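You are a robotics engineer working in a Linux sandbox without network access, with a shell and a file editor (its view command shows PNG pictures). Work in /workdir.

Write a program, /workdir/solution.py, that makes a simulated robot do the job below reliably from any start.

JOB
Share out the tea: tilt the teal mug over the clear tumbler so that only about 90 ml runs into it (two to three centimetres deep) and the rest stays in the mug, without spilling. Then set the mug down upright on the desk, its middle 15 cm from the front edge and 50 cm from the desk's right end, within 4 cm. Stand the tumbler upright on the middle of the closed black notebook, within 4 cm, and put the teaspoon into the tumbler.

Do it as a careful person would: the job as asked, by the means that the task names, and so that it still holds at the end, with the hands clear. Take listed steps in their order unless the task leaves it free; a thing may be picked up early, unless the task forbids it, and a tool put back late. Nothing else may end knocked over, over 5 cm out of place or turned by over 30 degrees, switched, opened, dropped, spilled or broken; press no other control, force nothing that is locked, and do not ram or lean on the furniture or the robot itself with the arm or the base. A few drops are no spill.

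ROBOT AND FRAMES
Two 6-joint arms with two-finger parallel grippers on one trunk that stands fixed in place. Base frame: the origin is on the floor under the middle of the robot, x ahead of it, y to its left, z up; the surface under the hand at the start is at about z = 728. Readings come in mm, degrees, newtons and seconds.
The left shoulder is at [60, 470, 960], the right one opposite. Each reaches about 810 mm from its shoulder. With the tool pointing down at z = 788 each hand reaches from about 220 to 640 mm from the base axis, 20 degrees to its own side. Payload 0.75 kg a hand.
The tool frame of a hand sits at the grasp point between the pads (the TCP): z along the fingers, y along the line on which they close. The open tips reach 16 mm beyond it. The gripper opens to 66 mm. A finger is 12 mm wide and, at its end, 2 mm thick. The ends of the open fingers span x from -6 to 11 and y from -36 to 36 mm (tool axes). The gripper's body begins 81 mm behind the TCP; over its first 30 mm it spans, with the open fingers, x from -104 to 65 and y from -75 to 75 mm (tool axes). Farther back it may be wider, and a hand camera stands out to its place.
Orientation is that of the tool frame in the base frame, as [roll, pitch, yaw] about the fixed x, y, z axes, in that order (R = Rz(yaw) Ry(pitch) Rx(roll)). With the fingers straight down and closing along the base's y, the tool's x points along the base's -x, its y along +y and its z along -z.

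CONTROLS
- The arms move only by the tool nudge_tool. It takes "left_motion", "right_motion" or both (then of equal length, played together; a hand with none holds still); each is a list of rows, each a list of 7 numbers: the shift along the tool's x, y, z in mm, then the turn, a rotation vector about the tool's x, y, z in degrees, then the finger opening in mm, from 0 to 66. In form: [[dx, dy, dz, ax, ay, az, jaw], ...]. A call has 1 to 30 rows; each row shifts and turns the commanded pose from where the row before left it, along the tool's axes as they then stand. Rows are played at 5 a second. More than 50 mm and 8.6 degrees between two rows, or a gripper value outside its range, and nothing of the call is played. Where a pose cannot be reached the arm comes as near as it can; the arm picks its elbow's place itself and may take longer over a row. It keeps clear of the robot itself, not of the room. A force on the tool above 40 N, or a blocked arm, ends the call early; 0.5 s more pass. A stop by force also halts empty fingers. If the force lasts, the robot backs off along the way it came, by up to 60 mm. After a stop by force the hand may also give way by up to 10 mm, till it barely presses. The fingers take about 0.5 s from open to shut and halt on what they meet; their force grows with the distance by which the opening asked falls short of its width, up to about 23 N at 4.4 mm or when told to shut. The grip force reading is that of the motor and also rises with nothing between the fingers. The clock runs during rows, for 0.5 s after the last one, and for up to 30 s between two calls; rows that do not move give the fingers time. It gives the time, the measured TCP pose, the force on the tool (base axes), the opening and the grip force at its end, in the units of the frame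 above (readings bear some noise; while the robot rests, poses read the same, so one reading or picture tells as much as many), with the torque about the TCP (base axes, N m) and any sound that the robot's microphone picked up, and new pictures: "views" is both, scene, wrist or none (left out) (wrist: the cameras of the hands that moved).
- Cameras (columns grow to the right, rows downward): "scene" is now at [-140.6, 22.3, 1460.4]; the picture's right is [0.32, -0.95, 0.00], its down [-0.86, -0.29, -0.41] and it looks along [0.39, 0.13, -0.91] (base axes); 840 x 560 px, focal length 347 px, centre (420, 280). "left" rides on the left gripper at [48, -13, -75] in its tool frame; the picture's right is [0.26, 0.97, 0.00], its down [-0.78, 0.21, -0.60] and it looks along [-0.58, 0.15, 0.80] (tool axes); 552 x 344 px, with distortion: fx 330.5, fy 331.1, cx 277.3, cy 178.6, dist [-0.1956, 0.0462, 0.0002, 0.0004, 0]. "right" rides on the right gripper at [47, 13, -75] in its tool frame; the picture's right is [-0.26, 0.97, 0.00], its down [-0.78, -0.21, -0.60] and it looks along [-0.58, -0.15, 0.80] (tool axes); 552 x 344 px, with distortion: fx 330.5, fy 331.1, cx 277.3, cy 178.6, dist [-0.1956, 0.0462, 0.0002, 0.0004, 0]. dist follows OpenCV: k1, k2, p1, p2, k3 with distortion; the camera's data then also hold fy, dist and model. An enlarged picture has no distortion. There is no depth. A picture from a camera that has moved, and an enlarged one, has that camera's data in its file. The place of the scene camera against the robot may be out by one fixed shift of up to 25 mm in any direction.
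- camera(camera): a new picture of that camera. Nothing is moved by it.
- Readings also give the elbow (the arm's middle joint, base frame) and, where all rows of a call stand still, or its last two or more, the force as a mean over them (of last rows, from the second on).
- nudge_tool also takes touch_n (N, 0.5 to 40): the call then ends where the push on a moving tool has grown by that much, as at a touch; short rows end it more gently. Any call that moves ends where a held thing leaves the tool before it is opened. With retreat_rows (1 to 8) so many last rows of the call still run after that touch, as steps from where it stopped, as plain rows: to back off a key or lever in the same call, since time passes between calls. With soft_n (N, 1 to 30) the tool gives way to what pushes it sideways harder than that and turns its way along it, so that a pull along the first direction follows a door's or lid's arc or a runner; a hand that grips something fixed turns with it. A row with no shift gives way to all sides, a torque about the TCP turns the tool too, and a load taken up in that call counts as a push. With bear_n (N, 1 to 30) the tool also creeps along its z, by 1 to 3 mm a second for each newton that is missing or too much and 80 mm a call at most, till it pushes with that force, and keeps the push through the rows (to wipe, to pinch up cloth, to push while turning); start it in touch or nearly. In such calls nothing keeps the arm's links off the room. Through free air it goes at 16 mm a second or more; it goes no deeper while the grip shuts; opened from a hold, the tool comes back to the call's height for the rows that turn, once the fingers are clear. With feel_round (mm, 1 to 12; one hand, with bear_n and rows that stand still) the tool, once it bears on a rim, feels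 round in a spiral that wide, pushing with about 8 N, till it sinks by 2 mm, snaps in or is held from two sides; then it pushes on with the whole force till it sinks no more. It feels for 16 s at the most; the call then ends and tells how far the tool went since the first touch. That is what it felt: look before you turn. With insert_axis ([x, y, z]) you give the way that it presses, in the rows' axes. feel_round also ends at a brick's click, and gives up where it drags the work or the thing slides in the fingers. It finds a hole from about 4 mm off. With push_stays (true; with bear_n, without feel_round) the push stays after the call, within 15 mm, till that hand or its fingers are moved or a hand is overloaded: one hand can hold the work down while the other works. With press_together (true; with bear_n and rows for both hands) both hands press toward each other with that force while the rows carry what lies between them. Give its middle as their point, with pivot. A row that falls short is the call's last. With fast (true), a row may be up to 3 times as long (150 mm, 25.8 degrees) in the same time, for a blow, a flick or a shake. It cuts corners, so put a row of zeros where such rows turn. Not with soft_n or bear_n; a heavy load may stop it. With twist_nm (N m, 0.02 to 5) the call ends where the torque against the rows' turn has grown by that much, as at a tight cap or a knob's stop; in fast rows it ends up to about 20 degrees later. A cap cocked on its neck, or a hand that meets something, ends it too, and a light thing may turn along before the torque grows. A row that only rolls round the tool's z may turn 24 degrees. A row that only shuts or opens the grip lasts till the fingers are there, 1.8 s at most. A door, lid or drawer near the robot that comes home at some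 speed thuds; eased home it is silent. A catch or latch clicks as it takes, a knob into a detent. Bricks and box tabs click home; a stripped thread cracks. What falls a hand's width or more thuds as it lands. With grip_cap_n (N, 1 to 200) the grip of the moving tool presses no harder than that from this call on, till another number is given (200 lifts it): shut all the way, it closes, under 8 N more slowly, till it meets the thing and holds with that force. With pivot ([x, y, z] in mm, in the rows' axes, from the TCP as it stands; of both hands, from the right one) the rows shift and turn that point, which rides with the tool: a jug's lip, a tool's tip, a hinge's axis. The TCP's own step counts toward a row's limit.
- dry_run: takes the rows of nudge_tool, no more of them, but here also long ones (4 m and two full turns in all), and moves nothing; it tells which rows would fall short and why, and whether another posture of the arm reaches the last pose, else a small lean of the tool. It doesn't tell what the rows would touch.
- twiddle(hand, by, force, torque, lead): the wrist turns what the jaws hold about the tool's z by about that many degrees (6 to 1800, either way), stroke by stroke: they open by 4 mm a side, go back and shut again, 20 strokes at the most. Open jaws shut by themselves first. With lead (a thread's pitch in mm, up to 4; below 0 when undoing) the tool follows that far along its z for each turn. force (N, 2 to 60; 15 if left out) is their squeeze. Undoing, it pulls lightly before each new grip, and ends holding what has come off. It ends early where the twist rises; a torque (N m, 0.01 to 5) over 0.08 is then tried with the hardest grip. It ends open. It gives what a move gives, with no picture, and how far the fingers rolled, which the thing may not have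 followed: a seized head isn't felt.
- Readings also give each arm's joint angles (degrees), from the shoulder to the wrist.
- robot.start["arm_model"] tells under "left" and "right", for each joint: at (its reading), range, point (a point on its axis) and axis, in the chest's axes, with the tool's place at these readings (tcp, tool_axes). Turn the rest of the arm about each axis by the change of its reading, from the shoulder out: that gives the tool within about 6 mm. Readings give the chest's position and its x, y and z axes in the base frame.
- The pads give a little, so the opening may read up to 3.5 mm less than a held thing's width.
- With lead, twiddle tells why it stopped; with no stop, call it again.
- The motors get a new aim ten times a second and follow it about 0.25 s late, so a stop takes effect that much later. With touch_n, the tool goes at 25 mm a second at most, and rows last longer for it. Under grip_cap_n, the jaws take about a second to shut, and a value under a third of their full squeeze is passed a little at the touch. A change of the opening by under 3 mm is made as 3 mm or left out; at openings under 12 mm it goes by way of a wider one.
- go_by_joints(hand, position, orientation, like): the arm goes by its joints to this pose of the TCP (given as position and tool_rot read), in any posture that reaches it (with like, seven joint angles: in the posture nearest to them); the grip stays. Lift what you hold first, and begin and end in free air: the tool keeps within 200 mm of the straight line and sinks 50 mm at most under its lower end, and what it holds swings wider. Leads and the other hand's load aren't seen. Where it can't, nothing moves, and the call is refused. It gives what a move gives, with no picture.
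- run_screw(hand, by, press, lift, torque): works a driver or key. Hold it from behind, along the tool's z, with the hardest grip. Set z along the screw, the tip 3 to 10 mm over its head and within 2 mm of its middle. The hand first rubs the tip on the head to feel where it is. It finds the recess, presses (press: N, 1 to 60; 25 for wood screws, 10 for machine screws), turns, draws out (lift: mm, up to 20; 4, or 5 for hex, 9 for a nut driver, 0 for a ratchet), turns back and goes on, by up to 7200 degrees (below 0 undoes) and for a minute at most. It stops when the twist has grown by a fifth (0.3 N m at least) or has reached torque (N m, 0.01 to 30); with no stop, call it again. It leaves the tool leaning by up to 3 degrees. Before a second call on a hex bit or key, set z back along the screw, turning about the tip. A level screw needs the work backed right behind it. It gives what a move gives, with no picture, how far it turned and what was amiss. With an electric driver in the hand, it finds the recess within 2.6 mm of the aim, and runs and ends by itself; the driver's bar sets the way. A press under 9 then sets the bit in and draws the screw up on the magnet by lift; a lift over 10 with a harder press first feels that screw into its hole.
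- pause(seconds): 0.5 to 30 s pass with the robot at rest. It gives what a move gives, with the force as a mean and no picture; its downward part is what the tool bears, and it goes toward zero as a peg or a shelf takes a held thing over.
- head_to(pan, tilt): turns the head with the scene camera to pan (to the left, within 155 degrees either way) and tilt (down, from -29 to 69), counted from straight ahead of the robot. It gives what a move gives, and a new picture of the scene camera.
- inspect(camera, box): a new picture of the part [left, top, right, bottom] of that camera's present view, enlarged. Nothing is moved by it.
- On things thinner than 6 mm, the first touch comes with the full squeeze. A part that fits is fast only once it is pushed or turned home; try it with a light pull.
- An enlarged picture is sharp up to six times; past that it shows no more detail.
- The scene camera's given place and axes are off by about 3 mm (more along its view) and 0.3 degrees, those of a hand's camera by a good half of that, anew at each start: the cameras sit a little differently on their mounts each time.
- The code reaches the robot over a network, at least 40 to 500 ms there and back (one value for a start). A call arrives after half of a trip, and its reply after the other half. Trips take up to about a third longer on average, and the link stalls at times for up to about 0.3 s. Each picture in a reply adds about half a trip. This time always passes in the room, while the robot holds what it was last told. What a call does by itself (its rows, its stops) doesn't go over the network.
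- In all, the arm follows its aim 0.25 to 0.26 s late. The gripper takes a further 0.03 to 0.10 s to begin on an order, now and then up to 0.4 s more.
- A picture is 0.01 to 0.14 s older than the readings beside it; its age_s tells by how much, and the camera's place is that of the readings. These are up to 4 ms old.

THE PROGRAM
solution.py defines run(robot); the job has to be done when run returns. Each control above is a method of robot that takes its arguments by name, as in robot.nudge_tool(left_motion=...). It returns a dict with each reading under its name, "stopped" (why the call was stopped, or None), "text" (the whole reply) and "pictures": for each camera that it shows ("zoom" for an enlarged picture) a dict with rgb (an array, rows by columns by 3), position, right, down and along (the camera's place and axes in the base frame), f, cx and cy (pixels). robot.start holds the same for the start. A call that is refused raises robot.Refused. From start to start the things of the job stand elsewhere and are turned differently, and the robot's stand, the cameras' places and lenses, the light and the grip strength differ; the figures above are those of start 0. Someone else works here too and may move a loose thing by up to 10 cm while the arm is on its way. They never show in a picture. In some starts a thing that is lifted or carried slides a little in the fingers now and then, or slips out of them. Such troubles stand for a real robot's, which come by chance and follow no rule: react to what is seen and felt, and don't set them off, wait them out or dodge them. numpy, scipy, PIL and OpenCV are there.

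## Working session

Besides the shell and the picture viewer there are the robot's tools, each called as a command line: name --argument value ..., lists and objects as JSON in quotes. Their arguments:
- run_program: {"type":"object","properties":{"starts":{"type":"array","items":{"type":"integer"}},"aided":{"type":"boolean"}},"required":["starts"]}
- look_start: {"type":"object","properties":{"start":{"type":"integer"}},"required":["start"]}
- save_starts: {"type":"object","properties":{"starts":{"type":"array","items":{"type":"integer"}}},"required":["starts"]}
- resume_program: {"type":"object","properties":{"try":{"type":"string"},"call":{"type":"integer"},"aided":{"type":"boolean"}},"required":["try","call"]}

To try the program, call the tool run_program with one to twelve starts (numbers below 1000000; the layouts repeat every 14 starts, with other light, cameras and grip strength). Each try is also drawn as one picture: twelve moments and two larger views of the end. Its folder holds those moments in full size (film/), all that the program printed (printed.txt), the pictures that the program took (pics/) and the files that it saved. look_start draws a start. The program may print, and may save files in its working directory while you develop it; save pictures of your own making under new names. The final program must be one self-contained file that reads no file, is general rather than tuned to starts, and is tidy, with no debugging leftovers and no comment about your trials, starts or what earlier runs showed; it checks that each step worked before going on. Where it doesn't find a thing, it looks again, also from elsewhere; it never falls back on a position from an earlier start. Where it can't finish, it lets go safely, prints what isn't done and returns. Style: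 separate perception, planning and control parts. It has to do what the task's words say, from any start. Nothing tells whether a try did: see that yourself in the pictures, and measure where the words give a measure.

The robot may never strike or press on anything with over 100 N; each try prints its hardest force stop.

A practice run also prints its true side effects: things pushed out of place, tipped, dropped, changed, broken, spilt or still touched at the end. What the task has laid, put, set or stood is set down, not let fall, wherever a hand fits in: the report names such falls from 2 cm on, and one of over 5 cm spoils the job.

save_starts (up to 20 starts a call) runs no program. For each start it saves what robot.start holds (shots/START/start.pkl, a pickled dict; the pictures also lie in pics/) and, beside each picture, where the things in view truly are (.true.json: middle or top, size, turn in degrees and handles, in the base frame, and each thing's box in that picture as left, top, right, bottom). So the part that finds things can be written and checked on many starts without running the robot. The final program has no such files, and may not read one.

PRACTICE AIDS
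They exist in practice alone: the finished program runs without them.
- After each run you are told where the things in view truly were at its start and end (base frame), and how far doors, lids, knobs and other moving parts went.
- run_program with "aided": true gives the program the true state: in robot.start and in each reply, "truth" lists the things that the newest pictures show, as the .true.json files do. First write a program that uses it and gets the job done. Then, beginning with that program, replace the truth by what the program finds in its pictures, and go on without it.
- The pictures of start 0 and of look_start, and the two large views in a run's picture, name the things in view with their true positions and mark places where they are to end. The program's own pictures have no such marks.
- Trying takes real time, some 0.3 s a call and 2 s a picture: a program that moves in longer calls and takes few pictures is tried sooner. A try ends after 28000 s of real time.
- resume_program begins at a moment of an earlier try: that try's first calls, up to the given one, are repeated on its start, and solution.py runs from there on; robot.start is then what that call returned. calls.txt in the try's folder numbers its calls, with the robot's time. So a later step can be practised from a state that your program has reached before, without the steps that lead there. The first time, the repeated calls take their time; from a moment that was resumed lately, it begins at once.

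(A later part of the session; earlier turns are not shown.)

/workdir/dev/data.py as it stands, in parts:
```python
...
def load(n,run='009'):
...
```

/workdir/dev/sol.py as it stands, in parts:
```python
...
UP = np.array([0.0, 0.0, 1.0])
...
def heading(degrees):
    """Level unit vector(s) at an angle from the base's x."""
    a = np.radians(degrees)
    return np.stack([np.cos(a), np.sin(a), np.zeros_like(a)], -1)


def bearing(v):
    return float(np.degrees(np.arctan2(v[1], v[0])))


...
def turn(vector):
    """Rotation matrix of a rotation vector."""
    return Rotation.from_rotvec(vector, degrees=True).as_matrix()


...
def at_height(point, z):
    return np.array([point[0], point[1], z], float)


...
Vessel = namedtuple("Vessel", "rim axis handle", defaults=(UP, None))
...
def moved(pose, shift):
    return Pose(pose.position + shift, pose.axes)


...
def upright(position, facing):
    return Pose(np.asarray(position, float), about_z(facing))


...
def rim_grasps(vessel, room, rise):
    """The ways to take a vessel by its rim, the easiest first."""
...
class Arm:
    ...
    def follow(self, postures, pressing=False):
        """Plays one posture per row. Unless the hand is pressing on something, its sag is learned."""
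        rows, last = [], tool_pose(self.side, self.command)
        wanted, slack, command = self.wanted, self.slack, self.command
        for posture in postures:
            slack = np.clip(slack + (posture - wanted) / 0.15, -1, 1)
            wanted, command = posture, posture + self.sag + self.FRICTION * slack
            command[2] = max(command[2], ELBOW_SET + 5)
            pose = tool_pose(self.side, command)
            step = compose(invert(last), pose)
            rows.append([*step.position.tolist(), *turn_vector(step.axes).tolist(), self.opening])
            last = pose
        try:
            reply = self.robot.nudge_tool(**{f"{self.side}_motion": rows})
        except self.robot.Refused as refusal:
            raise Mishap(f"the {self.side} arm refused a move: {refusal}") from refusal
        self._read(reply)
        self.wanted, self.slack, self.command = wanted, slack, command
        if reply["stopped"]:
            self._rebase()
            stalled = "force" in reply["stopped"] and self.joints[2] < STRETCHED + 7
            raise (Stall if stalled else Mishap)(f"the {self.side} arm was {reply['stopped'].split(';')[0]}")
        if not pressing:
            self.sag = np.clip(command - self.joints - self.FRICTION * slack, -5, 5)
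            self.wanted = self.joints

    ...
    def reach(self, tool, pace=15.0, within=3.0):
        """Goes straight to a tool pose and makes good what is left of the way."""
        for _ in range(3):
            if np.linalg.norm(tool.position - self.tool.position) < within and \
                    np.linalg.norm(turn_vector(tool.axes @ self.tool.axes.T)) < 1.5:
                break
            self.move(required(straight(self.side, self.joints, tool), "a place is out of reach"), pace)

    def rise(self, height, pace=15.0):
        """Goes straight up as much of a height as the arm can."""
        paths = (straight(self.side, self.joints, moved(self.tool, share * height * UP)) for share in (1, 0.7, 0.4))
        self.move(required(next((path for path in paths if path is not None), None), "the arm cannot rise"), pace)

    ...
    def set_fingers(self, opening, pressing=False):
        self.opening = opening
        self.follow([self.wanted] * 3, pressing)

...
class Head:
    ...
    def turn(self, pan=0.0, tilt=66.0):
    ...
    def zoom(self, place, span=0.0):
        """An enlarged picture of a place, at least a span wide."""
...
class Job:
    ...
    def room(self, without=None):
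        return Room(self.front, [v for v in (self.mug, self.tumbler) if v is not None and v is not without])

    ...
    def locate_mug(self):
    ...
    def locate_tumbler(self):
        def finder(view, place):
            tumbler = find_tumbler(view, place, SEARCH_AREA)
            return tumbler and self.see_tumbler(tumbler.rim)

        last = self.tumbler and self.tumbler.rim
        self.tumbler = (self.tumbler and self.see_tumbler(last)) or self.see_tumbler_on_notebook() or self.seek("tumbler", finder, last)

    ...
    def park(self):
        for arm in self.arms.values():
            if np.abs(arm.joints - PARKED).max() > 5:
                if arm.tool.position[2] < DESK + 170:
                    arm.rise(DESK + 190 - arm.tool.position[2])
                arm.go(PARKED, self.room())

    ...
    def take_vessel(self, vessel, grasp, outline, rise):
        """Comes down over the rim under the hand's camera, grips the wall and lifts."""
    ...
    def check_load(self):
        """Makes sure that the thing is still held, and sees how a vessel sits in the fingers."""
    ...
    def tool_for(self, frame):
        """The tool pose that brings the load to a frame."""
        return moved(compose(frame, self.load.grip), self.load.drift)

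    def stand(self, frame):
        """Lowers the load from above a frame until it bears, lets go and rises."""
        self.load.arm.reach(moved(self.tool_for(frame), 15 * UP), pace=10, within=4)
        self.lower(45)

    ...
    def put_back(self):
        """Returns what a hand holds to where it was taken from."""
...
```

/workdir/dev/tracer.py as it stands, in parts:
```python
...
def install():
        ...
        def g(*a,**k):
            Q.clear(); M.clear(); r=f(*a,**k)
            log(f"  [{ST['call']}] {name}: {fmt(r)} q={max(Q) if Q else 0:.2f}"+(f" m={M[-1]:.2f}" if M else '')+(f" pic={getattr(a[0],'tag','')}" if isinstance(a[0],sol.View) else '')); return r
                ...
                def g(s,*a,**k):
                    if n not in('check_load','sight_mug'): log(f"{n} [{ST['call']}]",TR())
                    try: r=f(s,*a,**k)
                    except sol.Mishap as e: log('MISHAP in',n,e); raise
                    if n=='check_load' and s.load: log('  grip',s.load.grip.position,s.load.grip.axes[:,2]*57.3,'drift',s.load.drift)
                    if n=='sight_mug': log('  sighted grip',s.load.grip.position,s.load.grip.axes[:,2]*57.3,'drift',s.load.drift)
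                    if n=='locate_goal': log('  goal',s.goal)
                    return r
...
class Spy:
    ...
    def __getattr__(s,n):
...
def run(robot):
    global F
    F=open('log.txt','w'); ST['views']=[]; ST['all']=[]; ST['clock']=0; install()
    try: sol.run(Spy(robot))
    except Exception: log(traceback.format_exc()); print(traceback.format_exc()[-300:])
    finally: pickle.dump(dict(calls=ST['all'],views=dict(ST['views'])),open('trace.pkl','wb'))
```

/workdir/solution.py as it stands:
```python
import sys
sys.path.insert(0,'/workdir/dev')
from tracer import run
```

View /tmp/a.png

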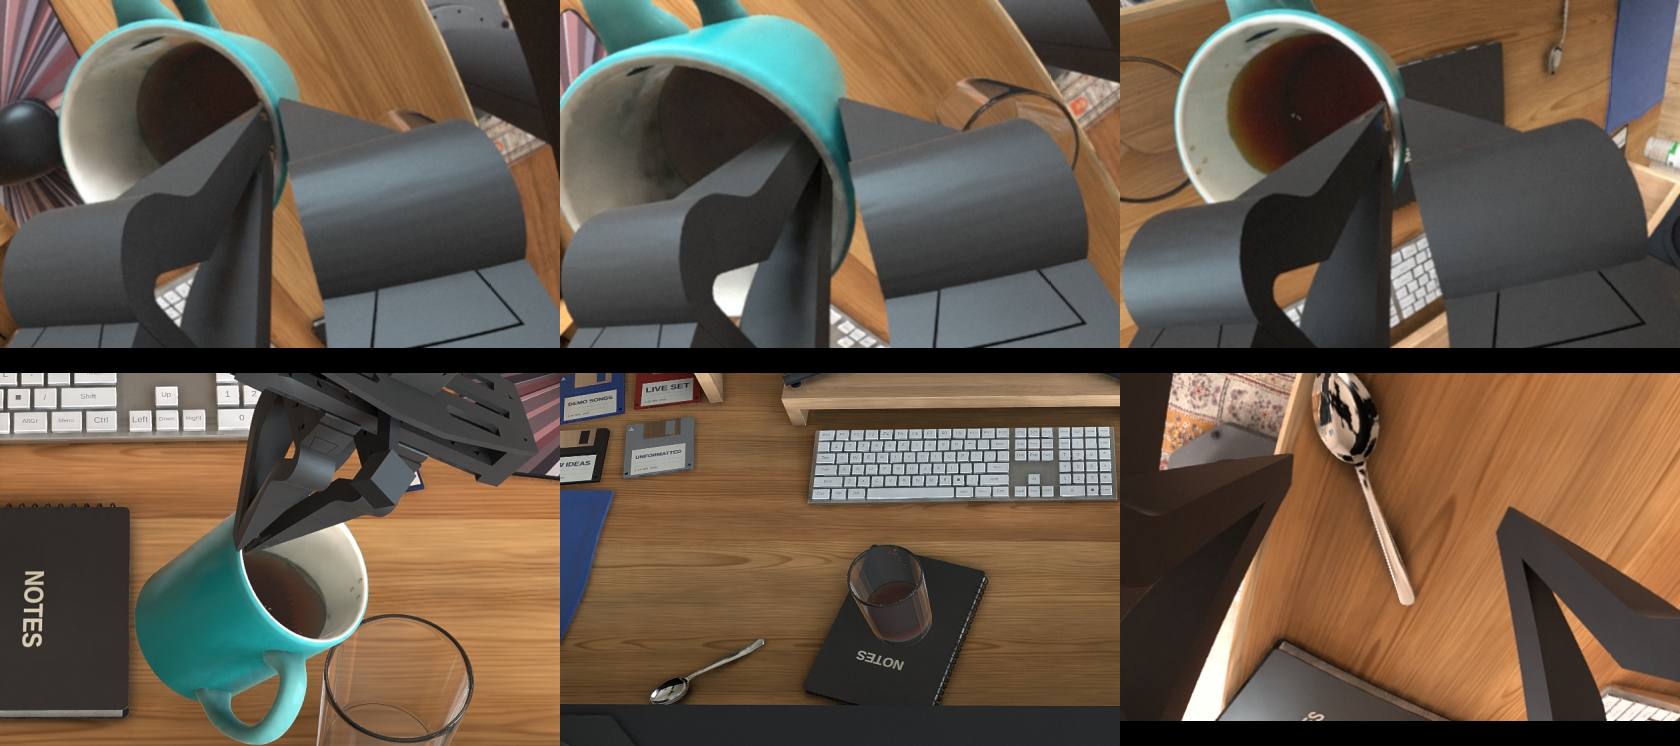

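```bash
cd /workdir/dev; cat > exp6.py <<'E'
"repeated carry of the mug with different grips"
import sol,tracer,os,pickle,json,traceback
from sol import *
from tracer import ST,log
def cycle(job,robot,cfg,home,k):
    arm=job.arms['right']; depth,cap,lean=cfg
    arm.opening=40; 
    job.head.zoom(np.array([350,-270,780.]),500); m=ST['truth']['mug']
    if m['tilt']>5: return 'tipped'
    mug=Vessel(at_height(np.array(m['centre'])-19*heading(m['yaw']),824),UP,m['yaw']); job.mug=mug
    sol.RIM_BITE=depth-16
    G=[g for c,g in rim_grasps(mug,job.room(mug),100) if g.side=='right' and abs(np.degrees(np.arcsin(g.grip.axes[2,0]))-lean)<1 and g.grip.axes[0,1]*1>0 or 0]
    G=G or [g for c,g in rim_grasps(mug,job.room(mug),100) if g.side=='right']
    robot.extra={'grip_cap_n':cap}
    out=[]
    def meas():
        m=ST['truth']['mug']; out.append((round(m['centre'][2]+49-arm.tool.position[2]+16),m['tilt'],arm.width,round(-job.load.grip.position[2]+16)))
    try:
        job.check_bite=lambda:None
        job.take_vessel(mug,G[0],white_rim,70); meas()
        f=upright(home+70*UP,bearing(G[0].frame.axes[:,0]))
        for d in ([20,-70,0],[0,0,0]):
            arm.reach(job.tool_for(moved(f,d)),pace=6,within=15); job.check_load(); meas()
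        job.stand(moved(f,-70*UP))
    except Mishap as e:
        out.append(str(e)[-30:]); 
        if job.load and arm.width>=1: job.put_back()
        job.load=None; arm.set_fingers(40); arm.rise(60)
    arm.reach(moved(arm.tool,(940-arm.tool.position[2])*UP),within=30)
    return out
class Spy(tracer.Spy):
    extra=None
    def nudge_tool(s,**k):
        if s.extra: k.update(s.extra); s.extra=None
        return s.__getattr__('nudge_tool')(**k)
def run(robot):
    tracer.F=open('log.txt','w'); ST['views']=[]; ST['all']=[]; ST['clock']=0; tracer.install()
    CFG=json.load(open('/workdir/dev/exp6.json'))
    robot=Spy(robot)
    try:
        job=Job(robot); job.park(); job.head.turn(); job.locate_mug(); job.locate_tumbler()
        home=np.array([max(job.mug.rim[0],350),min(job.tumbler.rim[1]-170,-270),824.])
        for k,cfg in enumerate(CFG):
            r=cycle(job,robot,cfg,home,k); print(cfg,*r if r!='tipped' else [r])
            if r=='tipped': break
    except Exception: print(traceback.format_exc()[-400:])
    finally: pickle.dump(dict(calls=ST['all'],views=dict(ST['views'])),open('trace.pkl','wb'))
E
python -c "
import json; json.dump([[46,200,0],[46,16,0],[36,200,0],[36,16,0]]*3,open('exp6.json','w'))"
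printf "import sys\nsys.path.insert(0,'/workdir/dev')\nfrom exp6 import run\n" > ../solution.py
```

```text
(no output)
```

run_program --starts '[4,8]' --aided true

```text
start 4: the program ran to its end; ended at 567 s after 327 calls; force stops 0; side effects: none; picture: runs/019_start4/film.png
truly, at the start (base frame, mm): mug middle [366.0, -262.0, 775.0], turned -95.0 degrees; tumbler middle [286.0, -134.0, 774.0], turned 113.0 degrees; desk front top [335.0, -100.0, 728.0], turned -90.0 degrees; notebook middle [387.0, 112.0, 734.0], turned -180.0 degrees; teaspoon middle [308.0, 350.0, 735.0], turned -27.0 degrees; memory card middle [496.0, -168.0, 729.0], turned -78.0 degrees; monitor power button middle [671.0, -215.0, 868.0], slid to -0.0 (shut 0.0, open 2.0); altgr key middle [530.0, 73.0, 736.0], slid to -0.0 (shut 0.0, open 2.0); menu key middle [531.0, 50.0, 736.0], slid to -0.0 (shut 0.0, open 2.0); space bar middle [529.0, 143.0, 736.0], slid to -0.0 (shut 0.0, open 2.0); enter key middle [534.0, -110.0, 736.0], slid to -0.0 (shut 0.0, open 2.0); right ctrl key middle [531.0, 27.0, 736.0], slid to -0.0 (shut 0.0, open 2.0); comma key middle [549.0, 99.0, 738.0], slid to -0.0 (shut 0.0, open 2.0); point key middle [549.0, 82.0, 738.0], slid to -0.0 (shut 0.0, open 2.0); m key middle [548.0, 117.0, 738.0], slid to -0.0 (shut 0.0, open 2.0); slash key middle [549.0, 64.0, 738.0], slid to -0.0 (shut 0.0, open 2.0)
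truly, at the end (base frame, mm): mug middle [350.0, -309.0, 775.0], turned -155.0 degrees; tumbler middle [286.0, -134.0, 774.0], turned 113.0 degrees; desk front top [335.0, -100.0, 728.0], turned -90.0 degrees; notebook middle [387.0, 112.0, 734.0], turned -180.0 degrees; teaspoon middle [308.0, 350.0, 735.0], turned -27.0 degrees; memory card middle [496.0, -168.0, 729.0], turned -78.0 degrees; wireless mouse middle [595.0, -338.0, 752.0], turned -104.0 degrees; enter key middle [534.0, -110.0, 736.0], slid to -0.0 (shut 0.0, open 2.0); usb stick middle [579.0, -172.0, 732.0], turned -105.0 degrees; mouse pad middle [580.0, -346.0, 729.0], turned -98.0 degrees; keypad point key middle [534.0, -92.0, 736.0], slid to -0.0 (shut 0.0, open 2.0); keypad equals key middle [553.0, -109.0, 738.0], slid to -0.0 (shut 0.0, open 2.0); monitor power button middle [671.0, -215.0, 868.0], slid to -0.0 (shut 0.0, open 2.0); left mouse button middle [627.0, -330.0, 762.0], slid to -0.0 (shut 0.0, open 1.0); keypad three key middle [552.0, -92.0, 738.0], slid to -0.0 (shut 0.0, open 2.0); keypad plus key middle [571.0, -109.0, 739.0], slid to -0.0 (shut 0.0, open 2.0)
truly, parts that move: monitor power button slides from 0 (shut) to 2 (open) mm: -0 at the start, -0 to -0 on the way, -0 at the end; altgr key slides from 0 (shut) to 2 (open) mm: -0 at the start, -0 to -0 on the way, -0 at the end; menu key slides from 0 (shut) to 2 (open) mm: -0 at the start, -0 to -0 on the way, -0 at the end; space bar slides from 0 (shut) to 2 (open) mm: -0 at the start, -0 to -0 on the way, -0 at the end; enter key slides from 0 (shut) to 2 (open) mm: -0 at the start, -0 to -0 on the way, -0 at the end; right ctrl key slides from 0 (shut) to 2 (open) mm: -0 at the start, -0 to -0 on the way, -0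 at the end; comma key slides from 0 (shut) to 2 (open) mm: -0 at the start, -0 to -0 on the way, -0 at the end; point key slides from 0 (shut) to 2 (open) mm: -0 at the start, -0 to -0 on the way, -0 at the end
[46, 200, 0] (48, 2, 5.3, 48) (48, 5, 4.8, 45) (48, 3, 4.8, 47)
[46, 16, 0] : the held thing left the tool
[36, 200, 0] (39, 0, 5.3, 39) (39, 2, 5.3, 41) (40, 3, 5.3, 38)
[36, 16, 0] (18, 5, 5.5, 22) (17, 1, 5.5, 16) (19, 3, 5.5, 16)
[46, 200, 0] (48, 1, 5.7, 48) (49, 2, 5.7, 48) (48, 2, 5.7, 48)
[46, 16, 0] (48, 2, 5.9, 49) (50, 2, 5.9, 50) (50, 2, 5.9, 49)
[36, 200, 0] (39, 1, 4.9, 38) (37, 4, 4.6, 36) (37, 2, 4.6, 36)
[36, 16, 0] (39, 1, 5.3, 39) (40, 2, 5.3, 41) (42, 3, 5.3, 39)
[46, 200, 0] (48, 0, 5.5, 50) (50, 6, 5.1, 47) (48, 2, 5.1, 47)
[46, 16, 0] (50, 1, 5.9, 51) (51, 2, 5.9, 51) (51, 2, 5.9, 51)
[36, 200, 0] (33, 2, 4.8, 31) (33, 2, 4.8, 33) (33, 2, 4.8, 31)
[36, 16, 0] (38, 1, 4.9, 38) (38, 2, 4.9, 37) (38, 2, 4.9, 38)

start 8: the program ran to its end; ended at 533 s after 324 calls; force stops 0; side effects: none; picture: runs/019_start8/film.png
truly, at the start (base frame, mm): mug middle [450.0, -170.0, 775.0], turned -28.0 degrees; tumbler middle [310.0, -145.0, 774.0], turned 45.0 degrees; desk front top [385.0, -150.0, 728.0], turned -90.0 degrees; notebook middle [423.0, 63.0, 734.0], turned 102.0 degrees; teaspoon middle [438.0, 366.0, 735.0], turned 68.0 degrees; memory card middle [546.0, -218.0, 729.0], turned -78.0 degrees; altgr key middle [580.0, 23.0, 736.0], slid to -0.0 (shut 0.0, open 2.0); space bar middle [579.0, 93.0, 736.0], slid to -0.0 (shut 0.0, open 2.0); menu key middle [581.0, 0.0, 736.0], slid to -0.0 (shut 0.0, open 2.0); right ctrl key middle [581.0, -23.0, 736.0], slid to -0.0 (shut 0.0, open 2.0)
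truly, at the end (base frame, mm): mug middle [457.0, -316.0, 775.0], turned -18.0 degrees; tumbler middle [310.0, -145.0, 774.0], turned 45.0 degrees; desk front top [385.0, -150.0, 728.0], turned -90.0 degrees; notebook middle [423.0, 63.0, 734.0], turned 102.0 degrees; teaspoon middle [438.0, 366.0, 735.0], turned 68.0 degrees; memory card middle [546.0, -218.0, 729.0], turned -78.0 degrees; wireless mouse middle [645.0, -388.0, 752.0], turned -104.0 degrees; mouse pad middle [630.0, -396.0, 729.0], turned -98.0 degrees; usb stick middle [629.0, -222.0, 732.0], turned -105.0 degrees; enter key middle [584.0, -160.0, 736.0], slid to -0.0 (shut 0.0, open 2.0); right mouse button middle [669.0, -410.0, 762.0], slid to -0.0 (shut 0.0, open 1.0); left mouse button middle [677.0, -380.0, 762.0], slid to -0.0 (shut 0.0, open 1.0); keypad equals key middle [603.0, -159.0, 738.0], slid to -0.0 (shut 0.0, open 2.0); keypad point key middle [584.0, -142.0, 736.0], slid to -0.0 (shut 0.0, open 2.0); keypad three key middle [602.0, -142.0, 738.0], slid to -0.0 (shut 0.0, open 2.0); keypad plus key middle [621.0, -159.0, 739.0], slid to -0.0 (shut 0.0, open 2.0)
truly, parts that move: altgr key slides from 0 (shut) to 2 (open) mm: -0 at the start, -0 to -0 on the way, -0 at the end; space bar slides from 0 (shut) to 2 (open) mm: -0 at the start, -0 to -0 on the way, -0 at the end; menu key slides from 0 (shut) to 2 (open) mm: -0 at the start, -0 to -0 on the way, -0 at the end; right ctrl key slides from 0 (shut) to 2 (open) mm: -0 at the start, -0 to -0 on the way, -0 at the end; enter key slides from 0 (shut) to 2 (open) mm: -0 at the start, -0 to -0 on the way, -0 at the end; keypad point key slides from 0 (shut) to 2 (open) mm: -0 at the start, -0 to -0 on the way, -0 at the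 end; monitor power button slides from 0 (shut) to 2 (open) mm: -0 at the start, -0 to -0 on the way, -0 at the end; keypad equals key slides from 0 (shut) to 2 (open) mm: -0 at the start, -0 to -0 on the way, -0 at the end
[46, 200, 0] (52, 1, 4.3, 50) (52, 2, 4.3, 50) (53, 2, 4.3, 50)
[46, 16, 0] (53, 2, 4.0, 51) (53, 3, 4.0, 51) (52, 3, 4.0, 51)
[36, 200, 0] (44, 2, 3.9, 41) (44, 3, 3.9, 40) (44, 2, 3.9, 40)
[36, 16, 0] (42, 2, 3.9, 40) (43, 3, 3.9, 39) (43, 3, 3.9, 39)
[46, 200, 0] (52, 2, 3.8, 51) (52, 3, 3.8, 51) (52, 5, 3.6, 48)
[46, 16, 0] (54, 2, 4.3, 53) (55, 3, 4.3, 54) (55, 3, 4.3, 53)
[36, 200, 0] (42, 2, 3.8, 40) (43, 3, 3.8, 38) (43, 3, 3.8, 38)
[36, 16, 0] (44, 2, 3.8, 42) (45, 3, 3.8, 42) (45, 2, 3.8, 42)
[46, 200, 0] (53, 2, 3.8, 51) (52, 3, 3.8, 51) (54, 3, 3.8, 51)
[46, 16, 0] (54, 2, 4.2, 52) (54, 3, 4.2, 52) (54, 2, 4.2, 52)
[36, 200, 0] (44, 2, 3.8, 40) (44, 3, 3.8, 40) (43, 2, 3.8, 40)
[36, 16, 0] (42, 2, 3.9, 40) (42, 2, 3.9, 38) (43, 3, 3.9, 38)
```

```bash
cd /workdir/dev; cp stub.py ../solution.py; cat stub.py; wc -l src/*; cat src/a_head.py src/b_view.py
```

```text
import sys
sys.path.insert(0,'/workdir/dev')
from tracer import run
   90 src/a_head.py
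  177 src/b_view.py
  348 src/c_things.py
  371 src/d_plan.py
  155 src/e_arm.py
  417 src/f_job.py
 1558 total
"""Share out the tea: pour 90 ml from the mug into the tumbler, set the mug down at its
place, stand the tumbler on the notebook and put the teaspoon into it.

Lengths are in millimetres, angles in degrees, volumes in millilitres, places in the base frame.
"""
from collections import Counter, namedtuple
from contextlib import suppress
from functools import cached_property
from itertools import product

import cv2
import numpy as np
from scipy.spatial.transform import Rotation

# The job
SHARE = 90.0
MUG_FROM_FRONT, MUG_FROM_END = 150.0, 500.0

# The desk and the black platform that carries the arms
DESK = 728.0
PLATFORM_TOP, PLATFORM_FRONT, PLATFORM_SIDE = 833.0, 179.0, 600.0

# The things
MUG_HEIGHT, MUG_RADIUS, MUG_BORE, MUG_DEPTH, HANDLE_REACH = 96.0, 38.4, 34.3, 87.0, 77.0
TUMBLER_HEIGHT, TUMBLER_RADIUS, TUMBLER_BORE, TUMBLER_FLOOR = 90.7, 38.6, 33.3, 13.0
NOTEBOOK_LENGTH, NOTEBOOK_WIDTH, NOTEBOOK_THICKNESS = 210.0, 155.0, 13.0
SPOON_LENGTH = 140.0


# ======================================================================================
# Geometry
# ======================================================================================

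UP = np.array([0.0, 0.0, 1.0])
Pose = namedtuple("Pose", "position axes")


def unit(v):
    v = np.asarray(v, float)
    return v / np.linalg.norm(v, axis=-1, keepdims=True)


def heading(degrees):
    """Level unit vector(s) at an angle from the base's x."""
    a = np.radians(degrees)
    return np.stack([np.cos(a), np.sin(a), np.zeros_like(a)], -1)


def bearing(v):
    return float(np.degrees(np.arctan2(v[1], v[0])))


def wrap(degrees):
    return (degrees + 180.0) % 360.0 - 180.0


def turn(vector):
    """Rotation matrix of a rotation vector."""
    return Rotation.from_rotvec(vector, degrees=True).as_matrix()


def turn_vector(matrix):
    return Rotation.from_matrix(matrix).as_rotvec(degrees=True)


def turn_onto(a, b):
    """The least rotation that takes unit vector a to b."""
    normal = np.cross(a, b)
    return turn(unit(normal + 1e-12) * np.degrees(np.arctan2(np.linalg.norm(normal), a @ b)))


def tilt_of(axis):
    return float(np.degrees(np.arccos(np.clip(axis[2], -1, 1))))


def at_height(point, z):
    return np.array([point[0], point[1], z], float)


def gap(a, b):
    """Level distance between two points."""
    return float(np.hypot(a[0] - b[0], a[1] - b[1]))


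def circle(centre, axis, radius, count=90):
    """Points of a circle and their outward directions."""
    outward = heading(np.linspace(0, 360, count, endpoint=False)) @ turn_onto(UP, axis).T
    return centre + radius * outward, outward


# ======================================================================================
# Perception: pictures and outline fitting
# ======================================================================================

class View:
    """One picture with the pose and lens of its camera."""

    def __init__(self, picture, shift=(0, 0, 0)):
        self.rgb = picture["rgb"].astype(np.float32)
        self.height, self.width = self.rgb.shape[:2]
        self.position = np.asarray(picture["position"], float) + shift
        self.axes = np.array([picture["right"], picture["down"], picture["along"]], float)
        self.focal = np.array([picture["f"], picture.get("fy", picture["f"])])
        self.centre = np.array([picture["cx"], picture["cy"]]) - 0.5
        self.k1, self.k2 = picture["dist"][:2] if "dist" in picture else (0.0, 0.0)
        self.blocked = np.zeros((self.height, self.width), np.uint8)

    def project(self, points):
        local = (points - self.position) @ self.axes.T
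        flat = local[..., :2] / np.maximum(local[..., 2:], 1e-3)
        r2 = np.minimum((flat ** 2).sum(-1, keepdims=True), 2.0)
        return flat * (1 + self.k1 * r2 + self.k2 * r2 ** 2) * self.focal + self.centre

    def on_plane(self, pixels, z):
        """Where the rays of these pixels meet the level plane at height z."""
        flat = bent = (np.asarray(pixels, float) - self.centre) / self.focal
        for _ in range(8):
            r2 = (flat ** 2).sum(-1, keepdims=True)
            flat = bent / (1 + self.k1 * r2 + self.k2 * r2 ** 2)
        ray = flat @ self.axes[:2] + self.axes[2]
        return self.position + ray * (z - self.position[2]) / ray[..., 2:]

    def scale(self, points):
        """Pixels per millimetre at these points."""
        return self.focal[0] / ((points - self.position) @ self.axes[2])

    def silhouette(self, points):
        """The pixels covered by the convex body that these points span."""
        corners = np.clip(self.project(points), -1e4, 1e4).round().astype(np.int32)
        return cv2.fillConvexPoly(np.zeros_like(self.blocked), cv2.convexHull(corners), 1)

    def block_black(self):
        """Blocks out black patches, such as a hand, all but their borders."""
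        black = (self.rgb.max(-1) < 90) & (np.ptp(self.rgb, axis=-1) < 25)
        self.blocked |= cv2.dilate(cv2.erode(black.astype(np.uint8), np.ones((13, 13))), np.ones((9, 9)))

    def shows(self, pixels, margin=1):
        inside = ((pixels >= margin) & (pixels <= [self.width - 1 - margin, self.height - 1 - margin])).all(-1)
        return inside & (sample(self.blocked, pixels) == 0)

    def behind_platform(self, points):
        """Which of these points the platform hides."""
        reach = (PLATFORM_TOP - self.position[2]) / np.minimum(points[..., 2:] - self.position[2], -1e-3)
        crossing = self.position + reach * (points - self.position)
        return (points[..., 2] < PLATFORM_TOP - 30) & (crossing[..., 0] < PLATFORM_FRONT + 6) & (np.abs(crossing[..., 1]) < PLATFORM_SIDE + 6)

    def top_view(self, image, centre, size, step, angle=0.0):
        """An image resampled on a level grid (rows along the angle): values, what is seen, points."""
        rows, columns = (np.arange(-half, half + 1) * step for half in (int(s / 2 / step) for s in size))
        points = centre + rows[:, None, None] * heading(angle) + columns[None, :, None] * heading(angle + 90)
        blur = 0.4 * step * abs(self.scale(centre))
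        pixels = self.project(points)
        values = sample(cv2.GaussianBlur(image, (0, 0), min(blur, 4.0)) if blur > 0.5 else image, pixels)
        return values, self.shows(pixels) & ~self.behind_platform(points), points

    @cached_property
    def _smooth(self):
        return np.moveaxis(cv2.GaussianBlur(self.rgb, (0, 0), 0.7), -1, 0)

    @cached_property
    def red(self):
        return np.log(self._smooth[0] + 15)

    @cached_property
    def light(self):
        return np.log(self._smooth.sum(0) + 30)

    @cached_property
    def teal(self):
        r, g, b = self._smooth
        return 3 * ((g + b) / 2 - r) / (r + g + b + 30)

    @cached_property
    def warmth(self):
        """High on wood, low on metal and on anything grey or black."""
        r, _, b = self._smooth
        return (r - b) / (r + b + 40)


def sample(image, pixels):
    pixels = np.clip(pixels, -1e4, 1e4).astype(np.float32)
    if pixels.ndim == 2:
        return sample(image, pixels[None])[0]
    return cv2.remap(image, pixels[..., 0], pixels[..., 1], cv2.INTER_LINEAR, borderMode=cv2.BORDER_REPLICATE)


def ramp(values, low, high):
    return np.clip((values - low) / (high - low), 0, 1)


def correlate(values, template):
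    """The mean of the values under a template, at every place."""
    template = (template / template.sum()).astype(np.float32)
    return cv2.filter2D(values.astype(np.float32), -1, template, borderType=cv2.BORDER_CONSTANT)


# A stretch of a thing's outline. The image falls outward across it or, where ridge gives a
# half width, is darkest on it. It lies pad beyond the points, as the edge of a rounded body does.
Contour = namedtuple("Contour", "points outward image ridge pad", defaults=(0.0, 0.0))
Fit = namedtuple("Fit", "params quality")


def contour_pixels(view, contour):
    """Pixels of a contour and its outward normals in the picture."""
    pixels = view.project(contour.points)
    along = unit(np.gradient(pixels, axis=0) + 1e-9)
    normals = np.stack([along[:, 1], -along[:, 0]], 1)
    away = view.project(contour.points + contour.outward) - pixels
    normals *= np.where((normals * away).sum(1, keepdims=True) < 0, -1, 1)
    return pixels + normals * contour.pad * view.scale(contour.points)[:, None], normals


def search_edges(view, contour, reach):
    """For each contour point, the best edge or ridge along its normal."""
    pixels, normals = contour_pixels(view, contour)
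    scale = float(np.clip(np.median(view.scale(contour.points)), 0.1, 8))
    span = max(2, round(2 * contour.ridge * scale)) if contour.ridge else 3
    count = int(2 * max(reach * scale, 2.0)) + span
    offsets = np.arange(-count, count + 1) / 2
    places = pixels[:, None] + offsets[None, :, None] * normals[:, None]
    profile = cv2.GaussianBlur(sample(contour.image, places), (0, 0), 1.2, sigmaY=0.01)
    inner, middle, outer = profile[:, :-2 * span], profile[:, span:-span], profile[:, 2 * span:]
    response = np.minimum(inner, outer) - middle if contour.ridge else inner - outer
    places, offsets = places[:, span:-span], offsets[span:-span]
    response = response * view.shows(places, 3)
    best = (response * (1 - 0.5 * (offsets / offsets[-1]) ** 2)).argmax(1)
    strength = response[np.arange(len(best)), best]
    near = np.abs(np.arange(len(offsets)) - best[:, None]) <= span
    weight = (np.maximum(response - 0.6 * strength[:, None], 0) + 1e-9) * near
    found = (weight * offsets).sum(1) / weight.sum(1)
    usable = view.shows(pixels, 3) & ~view.behind_platform(contour.points)
    return pixels + found[:, None] * normals, normals, strength, usable


def fit_outline(view, outline, start, spread, reaches, contrast=0.12):
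    """Moves a model's outline onto the picture's edges, seeking as far as each reach in turn.

    outline(params) gives the contours, and spread how far each parameter may be from its start.
    The quality is the share of the outline in view that ends on an edge.
    """
    start, spread = np.asarray(start, float), np.asarray(spread, float)
    params = start.copy()
    for reach in reaches:
        contours = outline(params)
        found, normals, strength, usable = map(np.concatenate, zip(*(search_edges(view, c, reach) for c in contours)))
        weight = ramp(strength, contrast, 2 * contrast) * usable
        scale = abs(float(np.median(view.scale(contours[0].points))))
        noise = max(0.5, 0.2 * reach * scale)

        def misses(p):
            return ((np.concatenate([contour_pixels(view, c)[0] for c in outline(p)]) - found) * normals).sum(1)

        miss, change = misses(params), np.zeros(len(params))
        slope = np.stack([(misses(params + nudge) - miss) / 0.01 for nudge in 0.01 * np.eye(len(params))], 1)
        for _ in range(10):
            trust = weight / (noise ** 2 + (miss + slope @ change) ** 2)
            change = -np.linalg.solve(slope.T @ (trust[:, None] * slope) + np.diag(spread ** -2.0),
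                                      slope.T @ (trust * miss) + (params - start) / spread ** 2)
        params = params + change
    agree = (np.abs(misses(params)) < max(1.5, 0.8 * scale)) & (weight > 0.3)
    return Fit(params, agree.sum() / max(usable.sum(), 0.4 * len(usable)))


def best_fit(fits):
    return max(fits, key=lambda fit: fit.quality)
```

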